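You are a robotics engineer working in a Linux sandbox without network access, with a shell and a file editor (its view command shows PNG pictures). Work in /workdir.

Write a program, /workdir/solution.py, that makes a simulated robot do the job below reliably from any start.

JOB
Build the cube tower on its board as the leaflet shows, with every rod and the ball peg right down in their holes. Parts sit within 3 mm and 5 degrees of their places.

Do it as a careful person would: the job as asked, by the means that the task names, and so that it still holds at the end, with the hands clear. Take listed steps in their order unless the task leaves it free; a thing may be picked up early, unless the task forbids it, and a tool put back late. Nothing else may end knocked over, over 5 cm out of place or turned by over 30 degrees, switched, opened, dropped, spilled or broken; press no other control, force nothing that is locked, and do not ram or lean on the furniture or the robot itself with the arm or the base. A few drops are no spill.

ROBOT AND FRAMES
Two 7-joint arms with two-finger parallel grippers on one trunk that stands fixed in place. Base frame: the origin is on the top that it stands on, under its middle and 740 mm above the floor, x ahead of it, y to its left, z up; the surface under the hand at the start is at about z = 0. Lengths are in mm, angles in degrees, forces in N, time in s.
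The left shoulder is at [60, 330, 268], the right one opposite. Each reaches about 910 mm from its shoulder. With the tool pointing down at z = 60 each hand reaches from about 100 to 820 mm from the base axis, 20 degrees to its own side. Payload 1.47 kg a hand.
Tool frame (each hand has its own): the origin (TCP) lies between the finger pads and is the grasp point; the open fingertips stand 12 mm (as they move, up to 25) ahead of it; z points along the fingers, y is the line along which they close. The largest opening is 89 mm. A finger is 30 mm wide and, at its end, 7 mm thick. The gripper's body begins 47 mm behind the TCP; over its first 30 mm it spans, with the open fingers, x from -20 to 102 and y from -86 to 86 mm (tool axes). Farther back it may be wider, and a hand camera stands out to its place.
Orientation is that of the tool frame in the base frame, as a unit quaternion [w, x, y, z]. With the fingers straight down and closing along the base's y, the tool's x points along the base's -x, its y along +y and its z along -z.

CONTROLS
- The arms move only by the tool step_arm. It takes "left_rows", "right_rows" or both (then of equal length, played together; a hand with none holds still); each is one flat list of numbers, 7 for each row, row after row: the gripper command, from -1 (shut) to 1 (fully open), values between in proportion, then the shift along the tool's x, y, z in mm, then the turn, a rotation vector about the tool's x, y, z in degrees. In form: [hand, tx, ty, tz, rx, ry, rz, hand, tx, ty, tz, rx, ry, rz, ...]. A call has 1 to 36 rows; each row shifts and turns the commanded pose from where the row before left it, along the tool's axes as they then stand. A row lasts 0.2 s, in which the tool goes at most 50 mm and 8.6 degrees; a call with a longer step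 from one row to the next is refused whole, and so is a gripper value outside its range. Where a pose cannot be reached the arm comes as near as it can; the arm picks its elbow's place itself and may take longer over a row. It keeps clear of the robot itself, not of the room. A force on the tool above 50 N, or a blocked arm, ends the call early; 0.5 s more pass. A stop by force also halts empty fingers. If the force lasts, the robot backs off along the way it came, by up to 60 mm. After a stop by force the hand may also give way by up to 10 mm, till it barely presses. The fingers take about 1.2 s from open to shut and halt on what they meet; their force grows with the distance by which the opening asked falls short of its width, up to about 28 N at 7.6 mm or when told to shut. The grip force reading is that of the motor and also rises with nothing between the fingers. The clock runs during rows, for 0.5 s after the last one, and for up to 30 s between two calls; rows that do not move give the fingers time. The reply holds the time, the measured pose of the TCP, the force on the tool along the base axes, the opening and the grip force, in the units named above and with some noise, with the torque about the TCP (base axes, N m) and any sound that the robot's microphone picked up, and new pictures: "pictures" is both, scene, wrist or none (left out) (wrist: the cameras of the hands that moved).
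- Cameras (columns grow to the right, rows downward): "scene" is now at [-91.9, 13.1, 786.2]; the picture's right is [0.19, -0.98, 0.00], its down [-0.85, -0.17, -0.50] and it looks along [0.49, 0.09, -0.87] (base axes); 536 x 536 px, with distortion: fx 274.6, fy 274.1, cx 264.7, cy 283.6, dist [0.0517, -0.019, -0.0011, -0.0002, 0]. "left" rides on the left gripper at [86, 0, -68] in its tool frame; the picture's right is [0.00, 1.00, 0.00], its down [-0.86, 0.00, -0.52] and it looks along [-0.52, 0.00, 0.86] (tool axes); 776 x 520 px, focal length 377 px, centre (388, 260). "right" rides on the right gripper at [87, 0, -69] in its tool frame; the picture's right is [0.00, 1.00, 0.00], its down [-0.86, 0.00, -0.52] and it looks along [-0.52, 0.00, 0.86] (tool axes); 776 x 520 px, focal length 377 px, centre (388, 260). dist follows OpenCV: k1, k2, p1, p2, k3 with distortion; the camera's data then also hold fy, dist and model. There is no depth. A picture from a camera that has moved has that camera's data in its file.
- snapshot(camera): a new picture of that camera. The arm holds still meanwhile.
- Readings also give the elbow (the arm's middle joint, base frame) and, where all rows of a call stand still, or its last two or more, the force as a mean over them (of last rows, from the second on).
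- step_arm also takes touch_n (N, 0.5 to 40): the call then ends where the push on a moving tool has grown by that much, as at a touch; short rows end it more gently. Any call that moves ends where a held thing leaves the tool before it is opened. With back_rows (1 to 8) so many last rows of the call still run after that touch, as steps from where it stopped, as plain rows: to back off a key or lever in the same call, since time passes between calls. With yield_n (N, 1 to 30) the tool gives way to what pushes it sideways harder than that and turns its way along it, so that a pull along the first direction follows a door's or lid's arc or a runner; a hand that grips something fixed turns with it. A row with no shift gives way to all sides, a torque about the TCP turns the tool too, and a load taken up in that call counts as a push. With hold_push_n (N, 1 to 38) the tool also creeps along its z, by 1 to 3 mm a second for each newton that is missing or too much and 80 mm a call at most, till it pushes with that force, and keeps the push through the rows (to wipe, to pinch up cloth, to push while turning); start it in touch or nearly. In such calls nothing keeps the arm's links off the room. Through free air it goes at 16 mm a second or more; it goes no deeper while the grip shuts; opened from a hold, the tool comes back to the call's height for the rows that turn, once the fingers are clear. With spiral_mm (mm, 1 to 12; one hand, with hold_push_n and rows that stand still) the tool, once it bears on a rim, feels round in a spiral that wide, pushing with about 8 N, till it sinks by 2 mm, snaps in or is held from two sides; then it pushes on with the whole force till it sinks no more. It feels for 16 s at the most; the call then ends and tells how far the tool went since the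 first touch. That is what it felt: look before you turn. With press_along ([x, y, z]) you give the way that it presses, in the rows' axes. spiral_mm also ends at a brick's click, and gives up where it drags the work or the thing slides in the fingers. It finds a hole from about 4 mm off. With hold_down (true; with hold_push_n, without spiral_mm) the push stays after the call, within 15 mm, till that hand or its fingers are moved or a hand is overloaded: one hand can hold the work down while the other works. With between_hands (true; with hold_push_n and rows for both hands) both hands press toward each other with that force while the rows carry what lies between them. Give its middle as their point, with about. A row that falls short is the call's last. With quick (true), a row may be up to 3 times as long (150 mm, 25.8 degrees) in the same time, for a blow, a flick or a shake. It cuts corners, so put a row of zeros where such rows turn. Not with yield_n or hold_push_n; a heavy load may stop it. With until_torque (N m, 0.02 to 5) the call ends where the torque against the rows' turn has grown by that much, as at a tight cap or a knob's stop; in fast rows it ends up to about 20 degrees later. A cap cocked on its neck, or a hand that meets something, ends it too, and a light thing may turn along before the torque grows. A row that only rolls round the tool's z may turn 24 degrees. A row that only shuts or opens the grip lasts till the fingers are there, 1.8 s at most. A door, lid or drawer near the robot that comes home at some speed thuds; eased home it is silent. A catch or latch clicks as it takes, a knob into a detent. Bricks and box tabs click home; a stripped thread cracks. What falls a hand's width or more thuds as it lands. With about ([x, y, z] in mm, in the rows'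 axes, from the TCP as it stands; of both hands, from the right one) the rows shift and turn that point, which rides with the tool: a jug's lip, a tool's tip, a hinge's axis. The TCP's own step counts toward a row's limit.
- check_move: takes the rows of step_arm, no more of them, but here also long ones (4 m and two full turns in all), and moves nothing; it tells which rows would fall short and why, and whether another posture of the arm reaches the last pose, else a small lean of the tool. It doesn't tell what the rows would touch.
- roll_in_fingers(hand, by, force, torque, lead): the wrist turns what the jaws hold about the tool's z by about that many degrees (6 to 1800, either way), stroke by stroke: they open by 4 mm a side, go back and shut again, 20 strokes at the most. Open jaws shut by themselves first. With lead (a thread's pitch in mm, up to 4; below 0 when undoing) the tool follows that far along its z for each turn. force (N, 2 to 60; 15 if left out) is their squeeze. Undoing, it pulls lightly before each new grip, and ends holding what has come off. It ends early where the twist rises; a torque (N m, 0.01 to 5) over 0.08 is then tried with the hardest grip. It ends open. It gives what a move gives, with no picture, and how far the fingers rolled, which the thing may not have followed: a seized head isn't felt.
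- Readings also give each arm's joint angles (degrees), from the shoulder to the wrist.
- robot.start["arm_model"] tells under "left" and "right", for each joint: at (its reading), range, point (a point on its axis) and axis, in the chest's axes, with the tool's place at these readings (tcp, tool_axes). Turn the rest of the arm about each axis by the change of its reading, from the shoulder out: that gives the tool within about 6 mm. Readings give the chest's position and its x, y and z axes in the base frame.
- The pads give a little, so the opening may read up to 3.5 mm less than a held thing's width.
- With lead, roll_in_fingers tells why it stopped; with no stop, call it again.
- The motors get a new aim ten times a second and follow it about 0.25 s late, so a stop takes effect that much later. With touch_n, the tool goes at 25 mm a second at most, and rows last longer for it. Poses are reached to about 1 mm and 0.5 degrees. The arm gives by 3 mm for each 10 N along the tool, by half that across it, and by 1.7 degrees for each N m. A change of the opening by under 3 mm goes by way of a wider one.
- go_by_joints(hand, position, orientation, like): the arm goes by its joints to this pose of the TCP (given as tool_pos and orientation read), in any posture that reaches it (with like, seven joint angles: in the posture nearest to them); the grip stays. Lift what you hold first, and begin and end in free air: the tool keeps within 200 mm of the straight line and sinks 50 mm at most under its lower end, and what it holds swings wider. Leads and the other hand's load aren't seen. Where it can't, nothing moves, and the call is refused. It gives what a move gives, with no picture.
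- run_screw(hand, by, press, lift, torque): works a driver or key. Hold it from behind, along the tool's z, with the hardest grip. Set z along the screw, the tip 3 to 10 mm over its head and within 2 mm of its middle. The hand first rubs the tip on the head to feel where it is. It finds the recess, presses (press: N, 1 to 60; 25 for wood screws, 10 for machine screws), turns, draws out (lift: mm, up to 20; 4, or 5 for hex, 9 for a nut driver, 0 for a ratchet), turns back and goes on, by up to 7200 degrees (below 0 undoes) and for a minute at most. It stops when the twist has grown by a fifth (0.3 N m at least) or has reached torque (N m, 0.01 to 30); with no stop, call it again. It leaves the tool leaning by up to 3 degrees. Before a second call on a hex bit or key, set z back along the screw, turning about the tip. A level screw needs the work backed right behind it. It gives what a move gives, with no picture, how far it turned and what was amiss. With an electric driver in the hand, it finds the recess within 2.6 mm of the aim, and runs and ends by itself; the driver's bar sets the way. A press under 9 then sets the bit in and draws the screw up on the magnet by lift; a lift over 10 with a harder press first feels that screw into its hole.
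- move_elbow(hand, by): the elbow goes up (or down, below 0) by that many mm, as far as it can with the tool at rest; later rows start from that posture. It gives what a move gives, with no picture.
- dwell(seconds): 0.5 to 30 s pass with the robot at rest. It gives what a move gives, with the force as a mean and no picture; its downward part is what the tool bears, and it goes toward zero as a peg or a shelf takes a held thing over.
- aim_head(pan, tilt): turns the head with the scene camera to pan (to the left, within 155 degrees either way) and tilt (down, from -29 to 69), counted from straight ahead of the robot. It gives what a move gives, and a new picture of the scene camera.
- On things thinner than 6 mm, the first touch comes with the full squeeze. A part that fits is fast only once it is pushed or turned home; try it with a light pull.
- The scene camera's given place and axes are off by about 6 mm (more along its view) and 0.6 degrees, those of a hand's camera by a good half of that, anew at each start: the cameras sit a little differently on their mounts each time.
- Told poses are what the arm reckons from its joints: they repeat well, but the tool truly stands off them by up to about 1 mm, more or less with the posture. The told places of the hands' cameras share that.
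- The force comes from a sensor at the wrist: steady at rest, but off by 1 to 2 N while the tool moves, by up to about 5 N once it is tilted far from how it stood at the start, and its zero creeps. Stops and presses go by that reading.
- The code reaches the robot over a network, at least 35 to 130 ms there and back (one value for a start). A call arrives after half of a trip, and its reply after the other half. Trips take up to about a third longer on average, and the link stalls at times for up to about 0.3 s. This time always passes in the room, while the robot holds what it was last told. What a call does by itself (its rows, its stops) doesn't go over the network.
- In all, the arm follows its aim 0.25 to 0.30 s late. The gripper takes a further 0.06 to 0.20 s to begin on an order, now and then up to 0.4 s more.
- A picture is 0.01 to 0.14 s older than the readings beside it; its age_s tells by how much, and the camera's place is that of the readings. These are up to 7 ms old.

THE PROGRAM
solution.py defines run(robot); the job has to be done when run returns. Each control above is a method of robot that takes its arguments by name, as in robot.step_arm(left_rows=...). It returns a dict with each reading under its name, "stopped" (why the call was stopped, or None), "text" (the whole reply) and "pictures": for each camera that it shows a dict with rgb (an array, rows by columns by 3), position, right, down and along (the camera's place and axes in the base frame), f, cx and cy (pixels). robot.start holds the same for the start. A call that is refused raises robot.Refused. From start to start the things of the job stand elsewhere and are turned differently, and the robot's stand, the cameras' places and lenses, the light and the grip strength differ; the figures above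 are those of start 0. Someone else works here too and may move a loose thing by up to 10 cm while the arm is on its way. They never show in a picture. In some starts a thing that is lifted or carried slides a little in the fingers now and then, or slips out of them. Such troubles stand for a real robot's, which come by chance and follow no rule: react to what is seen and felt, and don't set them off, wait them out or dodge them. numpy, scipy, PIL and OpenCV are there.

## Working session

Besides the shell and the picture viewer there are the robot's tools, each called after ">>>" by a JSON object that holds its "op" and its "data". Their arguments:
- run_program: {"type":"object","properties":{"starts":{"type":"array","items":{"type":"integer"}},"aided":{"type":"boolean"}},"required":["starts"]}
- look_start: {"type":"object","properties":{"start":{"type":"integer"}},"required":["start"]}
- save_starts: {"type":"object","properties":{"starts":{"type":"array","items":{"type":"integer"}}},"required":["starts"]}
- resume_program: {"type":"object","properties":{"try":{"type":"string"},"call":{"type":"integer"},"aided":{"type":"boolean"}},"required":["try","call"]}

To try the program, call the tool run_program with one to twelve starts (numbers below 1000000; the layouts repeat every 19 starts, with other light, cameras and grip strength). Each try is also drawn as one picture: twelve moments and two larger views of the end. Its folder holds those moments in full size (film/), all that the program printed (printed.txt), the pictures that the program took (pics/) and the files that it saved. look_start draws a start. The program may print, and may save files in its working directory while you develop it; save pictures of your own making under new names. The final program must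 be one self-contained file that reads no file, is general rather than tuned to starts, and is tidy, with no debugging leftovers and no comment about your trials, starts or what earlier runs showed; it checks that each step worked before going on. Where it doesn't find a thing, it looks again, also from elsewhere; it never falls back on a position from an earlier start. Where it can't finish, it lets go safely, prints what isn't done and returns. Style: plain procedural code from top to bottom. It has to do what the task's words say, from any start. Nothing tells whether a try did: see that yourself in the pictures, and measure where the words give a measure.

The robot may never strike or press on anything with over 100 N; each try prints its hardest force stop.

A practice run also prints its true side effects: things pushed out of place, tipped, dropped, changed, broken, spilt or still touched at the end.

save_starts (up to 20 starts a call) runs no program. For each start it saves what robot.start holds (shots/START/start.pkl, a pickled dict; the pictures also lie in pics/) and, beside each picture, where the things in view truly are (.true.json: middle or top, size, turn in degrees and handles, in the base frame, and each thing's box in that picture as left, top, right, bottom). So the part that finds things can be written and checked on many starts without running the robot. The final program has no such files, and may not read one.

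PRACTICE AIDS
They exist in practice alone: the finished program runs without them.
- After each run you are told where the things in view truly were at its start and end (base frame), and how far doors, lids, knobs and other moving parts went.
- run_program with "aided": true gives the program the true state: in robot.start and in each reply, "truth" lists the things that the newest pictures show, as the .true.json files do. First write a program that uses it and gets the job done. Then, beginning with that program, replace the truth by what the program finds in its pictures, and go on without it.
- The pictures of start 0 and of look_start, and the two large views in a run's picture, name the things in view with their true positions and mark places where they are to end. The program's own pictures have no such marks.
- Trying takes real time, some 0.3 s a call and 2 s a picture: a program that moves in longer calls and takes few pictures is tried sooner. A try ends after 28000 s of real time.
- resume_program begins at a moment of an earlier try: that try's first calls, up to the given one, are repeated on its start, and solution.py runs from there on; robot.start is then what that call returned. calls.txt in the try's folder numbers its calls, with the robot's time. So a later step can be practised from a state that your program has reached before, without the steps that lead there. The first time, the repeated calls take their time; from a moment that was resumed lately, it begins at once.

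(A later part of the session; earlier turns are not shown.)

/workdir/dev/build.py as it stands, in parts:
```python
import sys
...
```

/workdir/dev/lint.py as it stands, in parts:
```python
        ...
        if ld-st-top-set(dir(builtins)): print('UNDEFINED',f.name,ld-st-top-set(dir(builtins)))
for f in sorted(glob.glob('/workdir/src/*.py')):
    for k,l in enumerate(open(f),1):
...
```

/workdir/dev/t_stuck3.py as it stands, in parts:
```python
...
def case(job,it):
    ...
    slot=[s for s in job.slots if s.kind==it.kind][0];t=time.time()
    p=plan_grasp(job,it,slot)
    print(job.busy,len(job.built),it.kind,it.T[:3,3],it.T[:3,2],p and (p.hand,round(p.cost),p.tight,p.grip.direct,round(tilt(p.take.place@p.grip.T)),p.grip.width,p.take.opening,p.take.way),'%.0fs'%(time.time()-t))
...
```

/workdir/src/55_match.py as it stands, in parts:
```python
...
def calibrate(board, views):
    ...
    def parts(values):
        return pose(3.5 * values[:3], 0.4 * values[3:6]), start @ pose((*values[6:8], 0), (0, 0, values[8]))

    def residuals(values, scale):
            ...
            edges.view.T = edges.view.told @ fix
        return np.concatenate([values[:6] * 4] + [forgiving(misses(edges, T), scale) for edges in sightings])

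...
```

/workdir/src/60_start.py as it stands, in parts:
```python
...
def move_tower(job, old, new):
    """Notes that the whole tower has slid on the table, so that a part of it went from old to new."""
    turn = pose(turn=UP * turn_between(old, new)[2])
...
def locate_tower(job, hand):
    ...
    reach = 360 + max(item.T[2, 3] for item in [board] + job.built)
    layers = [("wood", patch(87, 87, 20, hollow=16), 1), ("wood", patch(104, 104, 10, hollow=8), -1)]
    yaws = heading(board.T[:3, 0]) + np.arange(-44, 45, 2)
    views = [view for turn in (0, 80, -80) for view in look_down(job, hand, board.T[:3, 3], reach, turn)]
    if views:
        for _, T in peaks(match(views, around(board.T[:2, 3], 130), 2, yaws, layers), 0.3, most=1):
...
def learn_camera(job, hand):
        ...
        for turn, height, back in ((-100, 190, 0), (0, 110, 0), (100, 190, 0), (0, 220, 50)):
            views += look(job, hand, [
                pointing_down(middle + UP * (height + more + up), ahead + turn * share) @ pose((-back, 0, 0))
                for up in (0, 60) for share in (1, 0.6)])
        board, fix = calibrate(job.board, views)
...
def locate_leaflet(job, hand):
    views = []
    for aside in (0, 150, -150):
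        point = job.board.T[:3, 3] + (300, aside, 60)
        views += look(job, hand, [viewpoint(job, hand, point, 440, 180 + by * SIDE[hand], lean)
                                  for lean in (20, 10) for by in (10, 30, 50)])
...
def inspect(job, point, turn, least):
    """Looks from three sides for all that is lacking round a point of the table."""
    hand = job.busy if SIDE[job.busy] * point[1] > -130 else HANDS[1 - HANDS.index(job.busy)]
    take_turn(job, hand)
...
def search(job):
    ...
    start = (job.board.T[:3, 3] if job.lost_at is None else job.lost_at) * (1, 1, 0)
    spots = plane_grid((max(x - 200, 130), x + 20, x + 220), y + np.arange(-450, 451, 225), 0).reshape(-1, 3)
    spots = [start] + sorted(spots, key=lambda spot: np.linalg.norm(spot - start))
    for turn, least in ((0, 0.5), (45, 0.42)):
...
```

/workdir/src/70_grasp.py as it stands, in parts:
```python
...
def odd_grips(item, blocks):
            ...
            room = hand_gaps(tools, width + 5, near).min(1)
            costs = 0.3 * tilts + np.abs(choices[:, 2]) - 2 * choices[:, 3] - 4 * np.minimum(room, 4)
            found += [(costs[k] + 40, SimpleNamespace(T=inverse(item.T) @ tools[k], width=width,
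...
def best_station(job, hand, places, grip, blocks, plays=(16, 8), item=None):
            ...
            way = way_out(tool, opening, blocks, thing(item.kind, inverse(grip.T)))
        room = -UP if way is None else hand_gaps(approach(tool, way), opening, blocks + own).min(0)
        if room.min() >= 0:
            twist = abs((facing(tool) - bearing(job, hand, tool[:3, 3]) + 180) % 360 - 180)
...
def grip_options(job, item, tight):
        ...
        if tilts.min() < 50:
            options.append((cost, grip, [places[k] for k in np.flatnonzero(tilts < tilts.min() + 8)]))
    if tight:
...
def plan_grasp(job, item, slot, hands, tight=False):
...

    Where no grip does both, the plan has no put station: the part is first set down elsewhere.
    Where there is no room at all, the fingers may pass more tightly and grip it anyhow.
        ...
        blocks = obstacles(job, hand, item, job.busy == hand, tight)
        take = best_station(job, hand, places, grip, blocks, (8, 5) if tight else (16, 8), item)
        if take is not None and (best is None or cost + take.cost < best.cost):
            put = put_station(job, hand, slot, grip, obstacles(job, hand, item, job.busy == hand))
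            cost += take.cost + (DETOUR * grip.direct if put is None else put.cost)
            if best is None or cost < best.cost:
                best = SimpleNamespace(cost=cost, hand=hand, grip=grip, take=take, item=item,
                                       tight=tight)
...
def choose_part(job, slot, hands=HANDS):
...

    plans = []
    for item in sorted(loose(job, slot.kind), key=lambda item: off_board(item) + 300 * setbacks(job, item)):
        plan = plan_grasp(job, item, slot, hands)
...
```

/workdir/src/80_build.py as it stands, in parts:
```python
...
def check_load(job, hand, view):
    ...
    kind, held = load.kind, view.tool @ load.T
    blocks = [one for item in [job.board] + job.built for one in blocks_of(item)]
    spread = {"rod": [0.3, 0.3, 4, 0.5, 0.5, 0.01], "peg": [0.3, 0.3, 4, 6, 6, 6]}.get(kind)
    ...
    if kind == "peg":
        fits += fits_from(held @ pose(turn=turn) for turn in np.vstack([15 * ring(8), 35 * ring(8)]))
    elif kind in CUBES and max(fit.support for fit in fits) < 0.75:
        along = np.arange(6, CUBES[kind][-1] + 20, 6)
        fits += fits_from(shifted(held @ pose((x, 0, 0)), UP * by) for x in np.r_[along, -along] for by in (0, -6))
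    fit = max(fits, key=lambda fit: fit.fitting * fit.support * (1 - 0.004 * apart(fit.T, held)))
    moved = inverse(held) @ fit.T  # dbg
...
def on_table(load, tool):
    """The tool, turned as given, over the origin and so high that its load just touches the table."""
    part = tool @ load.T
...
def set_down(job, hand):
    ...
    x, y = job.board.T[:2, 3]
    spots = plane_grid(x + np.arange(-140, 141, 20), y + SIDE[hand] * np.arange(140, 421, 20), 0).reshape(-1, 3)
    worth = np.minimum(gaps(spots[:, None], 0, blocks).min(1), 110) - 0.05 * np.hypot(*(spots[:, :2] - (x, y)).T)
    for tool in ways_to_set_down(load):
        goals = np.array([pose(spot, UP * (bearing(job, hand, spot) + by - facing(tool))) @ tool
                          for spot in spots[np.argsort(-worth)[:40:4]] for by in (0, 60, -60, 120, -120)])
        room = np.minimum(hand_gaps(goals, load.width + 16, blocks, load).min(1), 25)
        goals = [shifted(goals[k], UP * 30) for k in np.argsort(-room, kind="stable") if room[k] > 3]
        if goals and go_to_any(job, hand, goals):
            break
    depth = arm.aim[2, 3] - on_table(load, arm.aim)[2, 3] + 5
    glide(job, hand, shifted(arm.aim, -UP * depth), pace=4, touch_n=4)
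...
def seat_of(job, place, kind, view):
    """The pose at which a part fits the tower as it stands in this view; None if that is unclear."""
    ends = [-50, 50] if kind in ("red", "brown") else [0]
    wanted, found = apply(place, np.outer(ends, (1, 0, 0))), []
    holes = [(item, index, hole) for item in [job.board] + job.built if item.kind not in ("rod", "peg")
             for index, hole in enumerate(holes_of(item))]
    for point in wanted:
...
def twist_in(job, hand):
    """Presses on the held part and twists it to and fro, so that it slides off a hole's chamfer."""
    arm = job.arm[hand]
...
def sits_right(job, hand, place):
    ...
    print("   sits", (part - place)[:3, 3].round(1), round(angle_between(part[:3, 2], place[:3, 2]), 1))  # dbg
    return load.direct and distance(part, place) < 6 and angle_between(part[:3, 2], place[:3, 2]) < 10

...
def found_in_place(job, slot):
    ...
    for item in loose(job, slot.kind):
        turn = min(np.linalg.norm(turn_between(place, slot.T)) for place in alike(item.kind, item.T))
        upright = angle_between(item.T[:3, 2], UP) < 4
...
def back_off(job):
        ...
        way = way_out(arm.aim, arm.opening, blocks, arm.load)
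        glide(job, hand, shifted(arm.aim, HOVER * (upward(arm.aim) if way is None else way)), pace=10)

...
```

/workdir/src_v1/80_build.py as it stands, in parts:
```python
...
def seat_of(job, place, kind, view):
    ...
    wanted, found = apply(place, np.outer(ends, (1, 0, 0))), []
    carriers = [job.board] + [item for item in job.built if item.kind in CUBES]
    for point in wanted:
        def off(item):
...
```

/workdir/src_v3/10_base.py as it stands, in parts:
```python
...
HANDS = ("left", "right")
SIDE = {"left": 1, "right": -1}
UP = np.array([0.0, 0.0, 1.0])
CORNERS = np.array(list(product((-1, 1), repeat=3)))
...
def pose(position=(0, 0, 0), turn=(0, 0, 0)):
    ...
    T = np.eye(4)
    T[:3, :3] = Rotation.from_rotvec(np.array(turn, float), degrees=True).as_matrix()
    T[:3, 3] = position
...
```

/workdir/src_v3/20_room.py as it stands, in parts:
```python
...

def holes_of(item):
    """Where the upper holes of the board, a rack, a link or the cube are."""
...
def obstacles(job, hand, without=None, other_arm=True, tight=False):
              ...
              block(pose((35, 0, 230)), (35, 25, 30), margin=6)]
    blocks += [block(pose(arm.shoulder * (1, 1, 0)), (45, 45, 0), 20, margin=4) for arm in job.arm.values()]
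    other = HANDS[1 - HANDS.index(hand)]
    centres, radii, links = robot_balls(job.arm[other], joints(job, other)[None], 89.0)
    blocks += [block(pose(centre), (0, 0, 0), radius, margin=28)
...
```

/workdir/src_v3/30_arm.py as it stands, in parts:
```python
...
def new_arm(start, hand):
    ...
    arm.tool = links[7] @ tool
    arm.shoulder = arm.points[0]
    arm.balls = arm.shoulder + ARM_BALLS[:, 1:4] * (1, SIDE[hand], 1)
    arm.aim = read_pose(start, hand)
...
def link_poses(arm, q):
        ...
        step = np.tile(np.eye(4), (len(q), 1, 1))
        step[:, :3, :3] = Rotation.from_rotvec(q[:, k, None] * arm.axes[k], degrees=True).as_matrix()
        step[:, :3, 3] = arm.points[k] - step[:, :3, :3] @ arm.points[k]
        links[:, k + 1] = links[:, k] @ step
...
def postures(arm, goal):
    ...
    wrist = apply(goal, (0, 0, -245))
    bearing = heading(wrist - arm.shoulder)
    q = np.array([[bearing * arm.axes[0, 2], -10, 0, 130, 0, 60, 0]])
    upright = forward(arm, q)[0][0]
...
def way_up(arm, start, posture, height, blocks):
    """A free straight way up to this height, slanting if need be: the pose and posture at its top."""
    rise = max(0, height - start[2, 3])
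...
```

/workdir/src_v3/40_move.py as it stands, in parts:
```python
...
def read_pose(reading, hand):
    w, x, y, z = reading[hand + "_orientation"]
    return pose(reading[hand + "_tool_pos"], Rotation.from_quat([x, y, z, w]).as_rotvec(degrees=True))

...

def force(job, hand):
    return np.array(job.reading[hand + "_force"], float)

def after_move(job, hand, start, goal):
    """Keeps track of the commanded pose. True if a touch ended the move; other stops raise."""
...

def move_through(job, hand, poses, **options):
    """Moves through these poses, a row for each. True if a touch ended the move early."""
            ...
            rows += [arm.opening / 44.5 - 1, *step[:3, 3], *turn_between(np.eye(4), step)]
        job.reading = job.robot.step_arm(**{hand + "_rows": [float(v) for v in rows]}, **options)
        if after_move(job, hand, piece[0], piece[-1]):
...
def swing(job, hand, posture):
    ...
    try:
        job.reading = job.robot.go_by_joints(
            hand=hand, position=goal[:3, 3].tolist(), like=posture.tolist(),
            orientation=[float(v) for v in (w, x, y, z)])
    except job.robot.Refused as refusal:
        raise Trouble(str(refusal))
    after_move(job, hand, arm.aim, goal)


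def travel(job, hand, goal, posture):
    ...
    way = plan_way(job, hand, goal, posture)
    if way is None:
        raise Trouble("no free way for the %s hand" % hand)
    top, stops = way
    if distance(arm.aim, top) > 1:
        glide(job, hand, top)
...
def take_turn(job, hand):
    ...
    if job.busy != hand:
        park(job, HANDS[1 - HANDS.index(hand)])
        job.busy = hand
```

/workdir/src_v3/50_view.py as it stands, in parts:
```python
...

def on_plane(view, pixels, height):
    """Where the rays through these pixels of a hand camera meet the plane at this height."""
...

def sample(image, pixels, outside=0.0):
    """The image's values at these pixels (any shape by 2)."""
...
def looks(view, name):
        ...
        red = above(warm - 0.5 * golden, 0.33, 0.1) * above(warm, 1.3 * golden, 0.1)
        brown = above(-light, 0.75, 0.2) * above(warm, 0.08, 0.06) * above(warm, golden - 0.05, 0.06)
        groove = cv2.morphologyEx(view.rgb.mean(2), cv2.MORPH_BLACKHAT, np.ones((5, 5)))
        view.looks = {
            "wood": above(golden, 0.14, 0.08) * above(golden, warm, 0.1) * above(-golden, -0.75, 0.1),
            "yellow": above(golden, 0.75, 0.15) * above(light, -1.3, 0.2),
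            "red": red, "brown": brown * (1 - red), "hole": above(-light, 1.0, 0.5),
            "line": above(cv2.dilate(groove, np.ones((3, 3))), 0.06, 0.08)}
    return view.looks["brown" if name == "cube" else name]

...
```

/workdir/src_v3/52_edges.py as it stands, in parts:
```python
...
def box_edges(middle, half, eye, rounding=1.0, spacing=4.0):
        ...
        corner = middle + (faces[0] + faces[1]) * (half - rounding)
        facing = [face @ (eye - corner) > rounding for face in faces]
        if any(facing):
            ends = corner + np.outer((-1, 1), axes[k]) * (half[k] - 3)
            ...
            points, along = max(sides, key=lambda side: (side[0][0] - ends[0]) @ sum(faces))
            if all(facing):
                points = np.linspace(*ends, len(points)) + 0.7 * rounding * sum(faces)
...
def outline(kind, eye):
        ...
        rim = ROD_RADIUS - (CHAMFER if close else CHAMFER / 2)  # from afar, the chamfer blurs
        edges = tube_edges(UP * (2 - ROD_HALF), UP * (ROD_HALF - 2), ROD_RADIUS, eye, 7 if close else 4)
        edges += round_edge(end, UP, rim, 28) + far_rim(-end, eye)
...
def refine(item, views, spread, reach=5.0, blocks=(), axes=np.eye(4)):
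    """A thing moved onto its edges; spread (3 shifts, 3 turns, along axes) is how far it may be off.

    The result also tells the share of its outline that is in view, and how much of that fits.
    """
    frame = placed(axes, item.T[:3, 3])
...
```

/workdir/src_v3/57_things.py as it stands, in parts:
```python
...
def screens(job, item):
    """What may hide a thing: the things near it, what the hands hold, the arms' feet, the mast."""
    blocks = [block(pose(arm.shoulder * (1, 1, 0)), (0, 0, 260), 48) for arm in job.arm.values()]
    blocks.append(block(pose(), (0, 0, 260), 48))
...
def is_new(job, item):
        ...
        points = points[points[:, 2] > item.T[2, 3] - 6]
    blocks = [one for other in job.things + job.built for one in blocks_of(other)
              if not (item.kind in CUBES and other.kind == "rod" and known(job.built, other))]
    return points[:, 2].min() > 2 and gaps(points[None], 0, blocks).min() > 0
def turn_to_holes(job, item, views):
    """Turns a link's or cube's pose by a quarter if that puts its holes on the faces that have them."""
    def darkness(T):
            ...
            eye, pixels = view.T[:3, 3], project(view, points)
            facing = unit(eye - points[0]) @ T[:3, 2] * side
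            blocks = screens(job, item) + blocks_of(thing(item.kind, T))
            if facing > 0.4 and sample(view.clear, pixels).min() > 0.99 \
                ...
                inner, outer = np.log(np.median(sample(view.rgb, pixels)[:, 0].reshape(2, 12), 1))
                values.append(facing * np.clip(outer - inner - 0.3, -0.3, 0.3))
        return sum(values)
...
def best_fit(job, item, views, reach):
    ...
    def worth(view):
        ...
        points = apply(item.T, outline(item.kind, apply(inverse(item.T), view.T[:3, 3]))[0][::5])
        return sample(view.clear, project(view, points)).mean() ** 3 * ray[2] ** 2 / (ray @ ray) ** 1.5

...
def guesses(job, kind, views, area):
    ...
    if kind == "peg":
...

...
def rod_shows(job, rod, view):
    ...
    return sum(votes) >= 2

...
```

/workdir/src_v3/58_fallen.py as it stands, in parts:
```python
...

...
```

```bash
cd /workdir; cp -r src src_v4; cat > dev/tidy1.py <<'E'
import glob
F={f.split('/')[-1][:2]:f for f in glob.glob('/workdir/src/*.py')}
def sub(n,a,b):
    s=open(F[n]).read();assert s.count(a)==1,(n,a,s.count(a));open(F[n],'w').write(s.replace(a,b))
def cut(n,a,b):
    s=open(F[n]).read();i=s.index(a);j=s.index(b,i);open(F[n],'w').write(s[:i]+s[j:])
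cut('40','def force(','def after_move');cut('50','def on_plane','def sample')
sub('20','''    blocks += [block(pose(arm.shoulder * (1, 1, 0)), (45, 45, 0), 20, margin=4) for arm in job.arm.values()]
    other = HANDS[1 - HANDS.index(hand)]
''','''    blocks += [block(arm.foot, (45, 45, 0), 20, margin=4) for arm in job.arm.values()]
    other = OTHER[hand]
''')
sub('10','SIDE = {"left": 1, "right": -1}\n','OTHER = {"left": "right", "right": "left"}\nSIDE = {"left": 1, "right": -1}\n')
sub('40','park(job, HANDS[1 - HANDS.index(hand)])','park(job, OTHER[hand])')
sub('60','HANDS[1 - HANDS.index(job.busy)]','OTHER[job.busy]')
sub('30','    arm.shoulder = arm.points[0]\n','    arm.shoulder, arm.foot = arm.points[0], pose(arm.points[0] * (1, 1, 0))\n')
sub('57','block(pose(arm.shoulder * (1, 1, 0)), (0, 0, 260), 48)','block(arm.foot, (0, 0, 260), 48)')
sub('30','''        step[:, :3, :3] = Rotation.from_rotvec(q[:, k, None] * arm.axes[k], degrees=True).as_matrix()
''','''        step[:, :3, :3] = Rotation.from_rotvec(np.outer(q[:, k], arm.axes[k]), True).as_matrix()
'''.replace(", True)",", degrees=True)").replace("        step[:, :3, :3] = Rotation.from_rotvec(np.outer(q[:, k], arm.axes[k]), degrees=True).as_matrix()\n","        turns = Rotation.from_rotvec(np.outer(q[:, k], arm.axes[k]), degrees=True)\n        step[:, :3, :3] = turns.as_matrix()\n"))
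sub('30','''    bearing = heading(wrist - arm.shoulder)
    q = np.array([[bearing * arm.axes[0, 2], -10, 0, 130, 0, 60, 0]])''','''    q = np.array([[heading(wrist - arm.shoulder) * arm.axes[0, 2], -10, 0, 130, 0, 60, 0]])''')
sub('30','A free straight way up to this height, slanting if need be: the pose and posture at its top.','The pose and posture at the top of a free way up to this height, slanting if need be.')
sub('30','''        if joint_room(arm, via[None])[0] > 0 and swing_room(arm, top.posture, via, blocks) >= top.room - 2 \\
                and swing_room(arm, via, end.posture, blocks) >= -2:''','''        if (joint_room(arm, via[None])[0] > 0
                and swing_room(arm, top.posture, via, blocks) >= top.room - 2
                and swing_room(arm, via, end.posture, blocks) >= -2):''')
sub('40','''    return pose(reading[hand + "_tool_pos"], Rotation.from_quat([x, y, z, w]).as_rotvec(degrees=True))''','''    turn = Rotation.from_quat([x, y, z, w]).as_rotvec(degrees=True)
    return pose(reading[hand + "_tool_pos"], turn)''')
sub('40','''def move_through(job''','''def command(job, control, **arguments):
    """Calls one of the robot's controls and keeps its reply; a refusal is a trouble."""
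    try:
        job.reading = control(**arguments)
    except job.robot.Refused as refusal:
        raise Trouble(str(refusal))


def move_through(job''')
sub('40','''        job.reading = job.robot.step_arm(**{hand + "_rows": [float(v) for v in rows]}, **options)''','''        command(job, job.robot.step_arm, **{hand + "_rows": [float(v) for v in rows]}, **options)''')
sub('40','''    try:
        job.reading = job.robot.go_by_joints(
            hand=hand, position=goal[:3, 3].tolist(), like=posture.tolist(),
            orientation=[float(v) for v in (w, x, y, z)])
    except job.robot.Refused as refusal:
        raise Trouble(str(refusal))
''','''    command(job, job.robot.go_by_joints, hand=hand, position=goal[:3, 3].tolist(),
            orientation=[float(v) for v in (w, x, y, z)], like=posture.tolist())
''')
sub('50','''        brown = above(-light, 0.75, 0.2) * above(warm, 0.08, 0.06) * above(warm, golden - 0.05, 0.06)
''','''        brown = above(warm, 0.08, 0.06) * above(warm, golden - 0.05, 0.06) * above(-light, .75, 0.2)
'''.replace("brown = above(warm, 0.08, 0.06) * above(warm, golden - 0.05, 0.06) * above(-light, .75, 0.2)","dark = above(-light, 0.75, 0.2)\n        brown = dark * above(warm, 0.08, 0.06) * above(warm, golden - 0.05, 0.06)\n        wood = above(golden, 0.14, 0.08) * above(golden, warm, 0.1) * above(0.75, golden, 0.1)"))
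sub('50','''            "wood": above(golden, 0.14, 0.08) * above(golden, warm, 0.1) * above(-golden, -0.75, 0.1),
            "yellow": above''','''            "wood": wood, "yellow": above''')
sub('52','''        facing = [face @ (eye - corner) > rounding for face in faces]
        if any(facing):''','''        shown = [face @ (eye - corner) > rounding for face in faces]
        if any(shown):''')
sub('52','if all(facing):','if all(shown):')
sub('52','''        edges = tube_edges(UP * (2 - ROD_HALF), UP * (ROD_HALF - 2), ROD_RADIUS, eye, 7 if close else 4)''','''        edges = tube_edges(*np.outer((-1, 1), UP * (ROD_HALF - 2)), ROD_RADIUS, eye, 4 + 3 * close)''')
sub('52','''A thing moved onto its edges; spread (3 shifts, 3 turns, along axes) is how far it may be off.

    The result also tells the share of its outline that is in view, and how much of that fits.
''','''A thing moved onto its edges; spread (3 shifts, 3 turns, along axes) is how far off it is.

    The result also tells the share of its outline that is in view, how many points of that fit
    (fitting), and what part of all those in view they are (support).
''')
sub('55','''        return pose(3.5 * values[:3], 0.4 * values[3:6]), start @ pose((*values[6:8], 0), (0, 0, values[8]))''','''        return (pose(3.5 * values[:3], 0.4 * values[3:6]),
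                start @ pose((*values[6:8], 0), UP * values[8]))''')
sub('55','''        return np.concatenate([values[:6] * 4] + [forgiving(misses(edges, T), scale) for edges in sightings])''','''        off = np.concatenate([misses(edges, T) for edges in sightings])
        return np.r_[4 * values[:6], forgiving(off, scale)]''')
sub('57','''Turns a link's or cube's pose by a quarter if that puts its holes on the faces that have them.''','''Turns a link's or cube's pose by a quarter, if its holes are seen on the other faces.''')
sub('57','''            facing = unit(eye - points[0]) @ T[:3, 2] * side
''','''            head_on = unit(eye - points[0]) @ T[:3, 2] * side
''')
sub('57','''            if facing > 0.4 and sample(view.clear, pixels).min() > 0.99 \\
                    and not hidden(points[:12] + 2 * side * T[:3, 2], eye, blocks).any():''','''            if (head_on > 0.4 and sample(view.clear, pixels).min() > 0.99
                    and not hidden(points[:12] + 2 * side * T[:3, 2], eye, blocks).any()):''')
sub('57','values.append(facing *','values.append(head_on *')
sub('57','''        return sample(view.clear, project(view, points)).mean() ** 3 * ray[2] ** 2 / (ray @ ray) ** 1.5''','''        share = sample(view.clear, project(view, points)).mean()
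        return share ** 3 * ray[2] ** 2 / (ray @ ray) ** 1.5''')
sub('57','''        found = peaks(match(views, area, 2, [0], [("yellow", 7 * ring(10) + 32 * UP, 1)]), 0.3, 25, 4)''','''        layers = [("yellow", 7 * ring(10) + 32 * UP, 1)]
        found = peaks(match(views, area, 2, [0], layers), 0.3, 25, 4)''')
sub('57','''    return [shifted(T, UP * CUBE_HALF) for _, T in peaks(match(views, area, 2.5, yaws, layers), 0.42, 20, 10)]''','''    found = peaks(match(views, area, 2.5, yaws, layers), 0.42, 20, 10)
    return [shifted(T, UP * CUBE_HALF) for _, T in found]''')
sub('57','''        if item.kind in KIT and item.rack is None and np.linalg.norm(item.T[:2, 3] - point[:2]) < 170:''','''        near = np.linalg.norm(item.T[:2, 3] - point[:2]) < 170
        if near and item.kind in KIT and item.rack is None:''')
sub('57','''    votes = (np.median(sample(view.rgb''','''    signs = (np.median(sample(view.rgb''')
sub('57','return sum(votes) >= 2','return sum(signs) >= 2')
sub('57','''        if other is not item and other.kind != "leaflet" and distance(other.T, item.T) < 260 \\
                and other.T[2, 3] > item.T[2, 3] - (45 if item.kind in ("rod", "peg") else 3):''','''        if (other is not item and other.kind != "leaflet" and distance(other.T, item.T) < 260
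                and other.T[2, 3] > item.T[2, 3] - (45 if item.kind in ("rod", "peg") else 3)):''')
sub('57','''    if sample(view.clear, project(view, both)).min() < 1 or unit(eye - top[0])[2] < 0.7 \\
            or hidden(both + UP, eye, above_rack).any():''','''    if (sample(view.clear, project(view, both)).min() < 1 or unit(eye - top[0])[2] < 0.7
            or hidden(both + UP, eye, above_rack).any()):''')
sub('58','''        cv2.line(stroke, np.int32(np.round([7 + 7 * y, 7 - 7 * x])), np.int32(np.round([7 - 7 * y, 7 + 7 * x])), 1)''','''        cv2.line(stroke, *np.int32(np.round(7 + np.outer((7, -7), (y, -x)))), 1)''')
sub('58','''        sides = [cv2.warpAffine(edge, np.array([[1, 0, r * x], [0, 1, r * y]]), size) for r in (radius, -radius)]''','''        sides = [cv2.warpAffine(edge, np.array([[1, 0, by * x], [0, 1, by * y]]), size)
                 for by in (radius, -radius)]''')
sub('58','How much the views show, at each point of a grid, a piece of such a part that is not known.','How much the views show, at each point of a grid, a piece of an unknown such part.')
sub('58','''    blocks = [one for item in job.things + job.built if item.kind in WIDTH for one in blocks_of(item)]
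    blocks += [block(pose(arm.shoulder * (1, 1, 0)), (55, 55, 10)) for arm in job.arm.values()]
''','''    blocks = all_blocks(item for item in job.things + job.built if item.kind in WIDTH)
    blocks += [block(arm.foot, (55, 55, 10)) for arm in job.arm.values()]
''')
sub('20','def holes_of(item):','def all_blocks(items):\n    return [one for item in items for one in blocks_of(item)]\n\n\ndef holes_of(item):')
sub('58','blocks = [one for other in job.things + job.built for one in blocks_of(other)]','blocks = all_blocks(job.things + job.built)')
sub('80','blocks = [one for item in [job.board] + job.built for one in blocks_of(item)]','blocks = all_blocks([job.board] + job.built)')
sub('57','''    blocks = [one for other in job.things + job.built for one in blocks_of(other)
              if not (item.kind in CUBES and other.kind == "rod" and known(job.built, other))]''','''    built = [other for other in job.built if item.kind not in CUBES or other.kind != "rod"]
    blocks = all_blocks(job.things + built)''')
sub('58','''        scale = view.focal[0] / ((grid[..., 0, :].mean((0, 1)) - view.T[:3, 3]) @ view.T[:3, 2] - 15)''','''        depth = (grid[..., 0, :].mean((0, 1)) - view.T[:3, 3]) @ view.T[:3, 2]
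        scale = view.focal[0] / (depth - 15)''')
sub('58','''            likeness = cv2.GaussianBlur(looks(view, "yellow" if kind == "peg" else kind), (0, 0), 8 * scale)''','''            likeness = cv2.GaussianBlur(looks(view, kind), (0, 0), 8 * scale)''')
sub('50','''    return view.looks["brown" if name == "cube" else name]''','''    return view.looks[{"cube": "brown", "peg": "yellow"}.get(name, name)]''')
sub('58','The pose with this middle whose axis number along (x or z) points so, and whose y is level.','The pose at middle whose y is level, and whose x (along 0) or z (along 2) is axis.')
sub('58','''    top = max([40] + [item.T[2, 3] for item in job.built if distance(item.T, pose(point)) < reach + 150]) + 45
''','''    tower = [item.T[2, 3] for item in job.built if distance(item.T, pose(point)) < reach + 150]
    top = max([40] + tower) + 45
''')
sub('58','''    axes = np.vstack([UP] + [ring(36 if kind == "rod" else 90) * np.cos(tilt) + UP * np.sin(tilt)
                             for tilt in np.radians(np.arange(-40, 41, 10))])[:None if len(marks) > 1 else 1]
''','''    rises = np.radians(np.arange(-40, 41, 10)) if len(marks) > 1 else []
    axes = np.vstack([UP] + [ring(36 if kind == "rod" else 90) * np.cos(rise) + UP * np.sin(rise)
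                             for rise in rises])
''')
sub('58','''            poses += [pose(hole + UP * (reach - depth)) for hole in holes_of(item)
                      if kind in ("peg", "rod")[:1 if item.kind == "rack" else 2] and np.linalg.norm((hole - middle)[:2]) < 6]
''','''            if kind == "peg" or kind == "rod" and item.kind != "rack":
                poses += [pose(hole + UP * (reach - depth)) for hole in holes_of(item)
                          if np.linalg.norm((hole - middle)[:2]) < 6]
''')
sub('58','''            poses += [lying(foot + UP * BALL_RADIUS, unit(axis + 0.25 * UP), 2) for axis in ring(18)]''','''            poses += [lying(foot + UP * BALL_RADIUS, unit(axis + UP / 4), 2) for axis in ring(18)]''')
sub('58','''    turn = {"rod": (0, 0, 0), "cube": UP}.get(kind, (1, 0, 0))
    return [T @ pose(turn=np.multiply(turn, angle)) for angle in (0, 30, -30)[:1 if kind == "rod" else 3]]''','''    axis = UP if kind == "cube" else np.array([1, 0, 0])
    return [T] if kind == "rod" else [T @ pose(turn=axis * angle) for angle in (0, 30, -30)]''')
sub('58','A part fitted to several views, resting level or askew; its support is that of the two best.','A part fitted to several views, level or askew; its support is that of the two best.')
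sub('58','''    fit.support = np.mean(sorted([0] + [one.support * min(1, one.share + 0.4) for one in singles])[-2:])
    fit.support -= 0 if level else 0.1
''','''    supports = sorted([0] + [one.support * min(1, one.share + 0.4) for one in singles])
    fit.support = np.mean(supports[-2:]) - (0 if level else 0.1)
''')
sub('58','''    fits = [fit_fallen(job, thing(kind, slot.T), views, True) for slot in job.slots[:1] if slot.kind == kind]
    for rough in rough_poses(job, kind, views, point, 170.0):
        for poses, level in ((resting_poses(job, kind, rough), True), (askew_poses(kind, rough), False)):
            fits += [fit_fallen(job, thing(kind, T), views, level) for T in poses]
''','''    hopes = [(slot.T, True) for slot in job.slots[:1] if slot.kind == kind]
    for rough in rough_poses(job, kind, views, point, 170.0):
        hopes += [(T, True) for T in resting_poses(job, kind, rough)]
        hopes += [(T, False) for T in askew_poses(kind, rough)]
    fits = [fit_fallen(job, thing(kind, T), views, level) for T, level in hopes]
''')
sub('60','Notes that the whole tower has slid on the table, so that a part of it went from old to new.','Notes that the whole tower has slid on the table, taking a part of it from old to new.')
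sub('60','''    layers = [("wood", patch(87, 87, 20, hollow=16), 1), ("wood", patch(104, 104, 10, hollow=8), -1)]''','''    layers = [("wood", patch(87, 87, 20, hollow=16), 1),
              ("wood", patch(104, 104, 10, hollow=8), -1)]''')
sub('60','''    views = [view for turn in (0, 80, -80) for view in look_down(job, hand, board.T[:3, 3], reach, turn)]
''','''    views = []
    for turn in (0, 80, -80):
        views += look_down(job, hand, board.T[:3, 3], reach, turn)
''')
sub('60','''            views += look(job, hand, [
                pointing_down(middle + UP * (height + more + up), ahead + turn * share) @ pose((-back, 0, 0))
                for up in (0, 60) for share in (1, 0.6)])''','''            goals = [pointing_down(middle + UP * (height + more + up), ahead + turn * share)
                     for up in (0, 60) for share in (1, 0.6)]
            views += look(job, hand, [goal @ pose((-back, 0, 0)) for goal in goals])''')
sub('60','''    spots = plane_grid((max(x - 200, 130), x + 20, x + 220), y + np.arange(-450, 451, 225), 0).reshape(-1, 3)
    spots = [start] + sorted(spots, key''','''    spots = plane_grid((max(x - 200, 130), x + 20, x + 220), y + np.arange(-450, 451, 225), 0)
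    spots = [start] + sorted(spots.reshape(-1, 3), key''')
sub('70','''            costs = 0.3 * tilts + np.abs(choices[:, 2]) - 2 * choices[:, 3] - 4 * np.minimum(room, 4)''','''            costs = 0.3 * tilts + abs(choices[:, 2]) - 2 * choices[:, 3] - 4 * np.minimum(room, 4)''')
sub('70','''            options.append((cost, grip, [places[k] for k in np.flatnonzero(tilts < tilts.min() + 8)]))''','''            options.append((cost, grip, np.array(places)[tilts < tilts.min() + 8]))''')
sub('70','''        room = -UP if way is None else hand_gaps(approach(tool, way), opening, blocks + own).min(0)
''','''        if way is None:
            continue
        room = hand_gaps(approach(tool, way), opening, blocks + own).min(0)
''')
sub('70','''        take = best_station(job, hand, places, grip, blocks, (8, 5) if tight else (16, 8), item)
        if take is not None and (best is None or cost + take.cost < best.cost):
            put = put_station(job, hand, slot, grip, obstacles(job, hand, item, job.busy == hand))
            cost += take.cost + (DETOUR * grip.direct if put is None else put.cost)
            if best is None or cost < best.cost:
                best = SimpleNamespace(cost=cost, hand=hand, grip=grip, take=take, item=item,''','''        station = best_station(job, hand, places, grip, blocks, (8, 5) if tight else (16, 8), item)
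        if station is not None and (best is None or cost + station.cost < best.cost):
            put = put_station(job, hand, slot, grip, obstacles(job, hand, item, job.busy == hand))
            cost += station.cost + (DETOUR * grip.direct if put is None else put.cost)
            if best is None or cost < best.cost:
                best = SimpleNamespace(cost=cost, hand=hand, grip=grip, take=station, item=item,''')
sub('70','Where no grip does both, the plan has no put station: the part is first set down elsewhere.','Where no grip does both, the part will first be set down elsewhere, which is a detour.')
sub('70','''    plans = []
    for item in sorted(loose(job, slot.kind), key=lambda item: off_board(item) + 300 * setbacks(job, item)):''','''    items, plans = loose(job, slot.kind), []
    for item in sorted(items, key=lambda item: off_board(item) + 300 * setbacks(job, item)):''')
sub('80','''        fits += fits_from(held @ pose(turn=turn) for turn in np.vstack([15 * ring(8), 35 * ring(8)]))''','''        fits += fits_from(held @ pose(turn=by * axis) for by in (15, 35) for axis in ring(8))''')
sub('80','''        fits += fits_from(shifted(held @ pose((x, 0, 0)), UP * by) for x in np.r_[along, -along] for by in (0, -6))''','''        fits += fits_from(shifted(held @ pose((x, 0, 0)), UP * by)
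                          for x in np.r_[along, -along] for by in (0, -6))''')
sub('80','''    if distance(goal, planned) > 12 or np.linalg.norm(turn_between(goal, planned)) > 25 \\
            or hand_gaps(approach(goal, way), arm.opening, blocks).min() < -1.2:''','''    if (distance(goal, planned) > 12 or np.linalg.norm(turn_between(goal, planned)) > 25
            or hand_gaps(approach(goal, way), arm.opening, blocks).min() < -1.2):''')
sub('80','The tool, turned as given, over the origin and so high that its load just touches the table.','The tool, turned as given, with its load just touching the table at the origin.')
sub('80','''    spots = plane_grid(x + np.arange(-140, 141, 20), y + SIDE[hand] * np.arange(140, 421, 20), 0).reshape(-1, 3)
    worth = np.minimum(gaps(spots[:, None], 0, blocks).min(1), 110) - 0.05 * np.hypot(*(spots[:, :2] - (x, y)).T)
    for tool in ways_to_set_down(load):
        goals = np.array([pose(spot, UP * (bearing(job, hand, spot) + by - facing(tool))) @ tool
                          for spot in spots[np.argsort(-worth)[:40:4]] for by in (0, 60, -60, 120, -120)])
        room = np.minimum(hand_gaps(goals, load.width + 16, blocks, load).min(1), 25)
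        goals = [shifted(goals[k], UP * 30) for k in np.argsort(-room, kind="stable") if room[k] > 3]
''','''    spots = plane_grid(x + np.arange(-140, 141, 20), y + SIDE[hand] * np.arange(140, 421, 20), 0)
    spots = spots.reshape(-1, 3)
    free = np.minimum(gaps(spots[:, None], 0, blocks).min(1), 110)
    spots = spots[np.argsort(0.05 * np.linalg.norm(spots - (x, y, 0), axis=1) - free)[:40:4]]
    for tool in ways_to_set_down(load):
        goals = np.array([pose(spot, UP * (bearing(job, hand, spot) + by - facing(tool))) @ tool
                          for spot in spots for by in (0, 60, -60, 120, -120)])
        room = np.minimum(hand_gaps(goals, load.width + 16, blocks, load).min(1), 25)
        goals = [shifted(goals[k], UP * 30) for k in np.argsort(-room, stable=True) if room[k] > 3]
'''.replace('np.argsort(-room, stable=True) if room[k] > 3]','np.argsort(-room, kind="stable")\n                 if room[k] > 3]'))
sub('80','The pose at which a part fits the tower as it stands in this view; None if that is unclear.','The pose at which a part fits the tower as this view shows it; None if that is unclear.')
sub('80','''    holes = [(item, index, hole) for item in [job.board] + job.built if item.kind not in ("rod", "peg")
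             for index, hole in enumerate(holes_of(item))]''','''    carriers = [job.board] + [item for item in job.built if item.kind in CUBES]
    holes = [(item, index, hole) for item in carriers for index, hole in enumerate(holes_of(item))]''')
sub('80','''    return load.direct and distance(part, place) < 6 and angle_between(part[:3, 2], place[:3, 2]) < 10''','''    lean = angle_between(part[:3, 2], place[:3, 2])
    return load.direct and distance(part, place) < 6 and lean < 10''')
sub('80','''        turn = min(np.linalg.norm(turn_between(place, slot.T)) for place in alike(item.kind, item.T))''','''        turn = min(np.linalg.norm(turn_between(T, slot.T)) for T in alike(item.kind, item.T))''')
sub('80','''        glide(job, hand, shifted(arm.aim, HOVER * (upward(arm.aim) if way is None else way)), pace=10)''','''        way = upward(arm.aim) if way is None else way
        glide(job, hand, shifted(arm.aim, HOVER * way), pace=10)''')
sub('80','''"""Presses on the held part and twists it to and fro, so that it slides off a hole's chamfer."""''','''"""Presses on the held part, and twists a rod to and fro, so that it slides off a chamfer."""''')
E
cd dev; python3 tidy1.py && python3 lint.py | grep -v "shadows.*{'[xy]'\(, '[xy]'\)\?}"
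```

```text
twice x
twice y
unused local match {'score'}
2090 lines
```

```bash
cd /workdir/dev; (timeout 500 python3 t_det.py 2>&1 | tail -14 | cut -c1-170) ; python3 t_stuck3.py 2>&1 | grep -v near | head -3 | cut -c1-170; python3 build.py rec.py
```

```text
0  | rack 0.98 0.97 | red 0.90 0.89 0.81 | brown 0.84 0.77 | cube 0.94 | peg 0.92z30 | rod 8.4 ['0.21 602', '0.15 605', '0.16 608']
20  | rack 0.92 0.78 | red 0.87 0.86 0.85 | brown 0.89 0.80 | cube 0.86 | peg 1.00z38 | rod 7.4 ['0.18 612', '0.13 612', '0.15 600']
21  | rack 0.93 0.83 | red 0.90 0.89 0.89 | brown 0.84 0.84 | cube 0.93 | peg 0.94z38 | rod 7.8 ['0.23 600', '0.16 600', '0.17 606']
22  | rack 0.94 0.86 | red 0.89 0.86 0.85 | brown 0.87 0.81 | cube 0.97 | peg 0.94z30 | rod 10.5 ['0.25 585', '0.16 585', '0.16 606']
23  | rack 0.94 0.86 | red 0.95 0.92 0.91 | brown 0.93 0.92 | cube 0.89 | peg 0.97z38 | rod 8.4 ['0.24 609', '0.19 609', '0.16 609']
5  | rack 0.93 0.84 | red 0.94 0.93 0.83 | brown 0.86 0.80 | cube 0.93 | peg 0.89z38 | rod 9.2 ['0.25 606', '0.20 603', '0.26 603']
25  | rack 0.96 0.75 | red 0.90 0.87 0.83 | brown 0.86 0.82 | cube 0.93 | peg 0.90z30 | rod 8.7 ['0.25 609', '0.16 606', '0.16 606']
26  | rack 0.92 0.90 | red 0.90 0.83 0.77 | brown 0.83 0.82 | cube 0.86 | peg 0.86z30 | rod 8.2 ['0.25 626', '0.19 626', '0.17 608']
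27  | rack 0.90 0.89 | red 0.92 0.92 0.90 | brown 0.74 0.73 | cube 0.84 | peg 1.00z30 | rod 8.7 ['0.10 606', '0.03 606', '0.25 603']
28  | rack 0.87 0.82 | red 0.94 0.88 0.85 | brown 0.81 0.70 | cube 0.79 | peg 1.00z38 | rod 8.7 ['0.22 612', '0.19 612', '0.16 606']
15  | rack 0.95 0.88 | red 0.93 0.91 0.83 | brown 0.97 0.87 | cube 0.95 | peg 0.93z30 | rod 9.4 ['0.25 590', '0.17 590', '0.21 599']
Traceback (most recent call last):
  File "/workdir/dev/t_stuck3.py", line 19, in <module>
    case(job,thing('peg',lying(np.array([348.5,-181.6,12]),unit(np.array([7.5,5.4,2.3])),2)))
```

```bash
cd /workdir/dev; cat t_fall2.py | head -40; timeout 550 python3 t_fall2.py 2>&1 | tail -25 | cut -c1-170
```

```text
from lib import *
import time,copy
load(globals());G=globals()
D=pickle.load(open('fallen.pkl','rb'));out=[];found={}
for k,d in enumerate(D):
    if k and D[k-1]['run']!=d['run']: found={}
    job=d['job'];kind=d['kind'];job.failed=[];job.slots=slots_of(job)
    for a in job.arm.values(): a.avoided=[]
    for t in job.things: t.askew=False;t.rack=getattr(t,'rack',None)
    views=[mask_leaflet(job,new_view(v.raw,inverse(v.told)@v.T,v.tool,v.opening)) for v in d['views']]
    for f in sum(found.values(),[]):
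        if is_new(job,f): job.things.append(f)
    n=len(job.things);find_fallen(job,kind,views,d['point'],0.55);found[k]=job.things[n:]
    if found[k]:
        f=found[k][0];c=apply(f.T,(0,0,-9*(kind=='peg')))
        if any(KN.get(t_['name'])==kind and np.linalg.norm(t_['centre']-c)<5 for t_ in d['truth']): out.append((k,job,f))
pickle.dump(out,open('found.pkl','wb'));print(len(out))
Traceback (most recent call last):
  File "/workdir/dev/t_fall2.py", line 13, in <module>
    n=len(job.things);find_fallen(job,kind,views,d['point'],0.55);found[k]=job.things[n:]
                      ~~~~~~~~~~~^^^^^^^^^^^^^^^^^^^^^^^^^^^^^^^^
  File "/workdir/src/58_fallen.py", line 155, in find_fallen
    for rough in rough_poses(job, kind, views, point, 170.0):
                 ~~~~~~~~~~~^^^^^^^^^^^^^^^^^^^^^^^^^^^^^^^^
  File "/workdir/src/58_fallen.py", line 71, in rough_poses
    volume = np.pad(votes(job, kind, views, grid) - 0.0004 * grid[..., 2], 1)
                    ~~~~~^^^^^^^^^^^^^^^^^^^^^^^^
  File "/workdir/src/58_fallen.py", line 37, in votes
    blocks += [block(arm.foot, (55, 55, 10)) for arm in job.arm.values()]
                     ^^^^^^^^
AttributeError: 'types.SimpleNamespace' object has no attribute 'foot'
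```

```bash
cd /workdir/dev; sed -i 's/for a in job.arm.values(): a.avoided=\[\]/for a in job.arm.values(): a.avoided=[];a.foot=pose(a.shoulder*(1,1,0))/' t_fall2.py; sed -i 's/plan_grasp(job,it,slot)/plan_grasp(job,it,slot,HANDS)/; /plan_push/d; /   push/d' t_stuck3.py; python3 -c "
import pickle;print(len(pickle.load(open('found.pkl','rb'))))"; timeout 500 python3 t_fall2.py 2>&1 | tail -3 | cut -c1-170; python3 t_stuck3.py 2>&1 | grep -v near | cut -c1-150
```

```text
30
  fallen peg [ 335.8 -103.    50. ] 0 False 0.78
  fallen rod [355.1 127.9  32. ] 2 True 0.63
30
left 17 peg [ 348.5 -181.6   12. ] [0.8 0.6 0.2] None 2s
[334.   19.6  10. ] 0.021024907557360546
left 17 peg [338.6  71.3  32. ] [1.  0.  0.2] ('left', 348, True, False, 62, 24.0, 29.0, array([-0. ,  0.9,  0.5])) 2s
left 17 peg [338.6  71.3  32. ] [0.  1.  0.2] ('left', 341, True, False, 46, 24.0, 32.0, array([-0. ,  0.7,  0.7])) 2s
left 17 peg [338.6  71.3  32. ] [-1.   0.   0.2] None 1s
left 17 peg [338.6  71.3  32. ] [-0.  -1.   0.2] ('left', 342, True, False, 45, 10.0, 18.0, array([-0. ,  0.7,  0.7])) 2s
right 13 rod [565.9  83.2   5. ] [0. 1. 0.] None 1s
```

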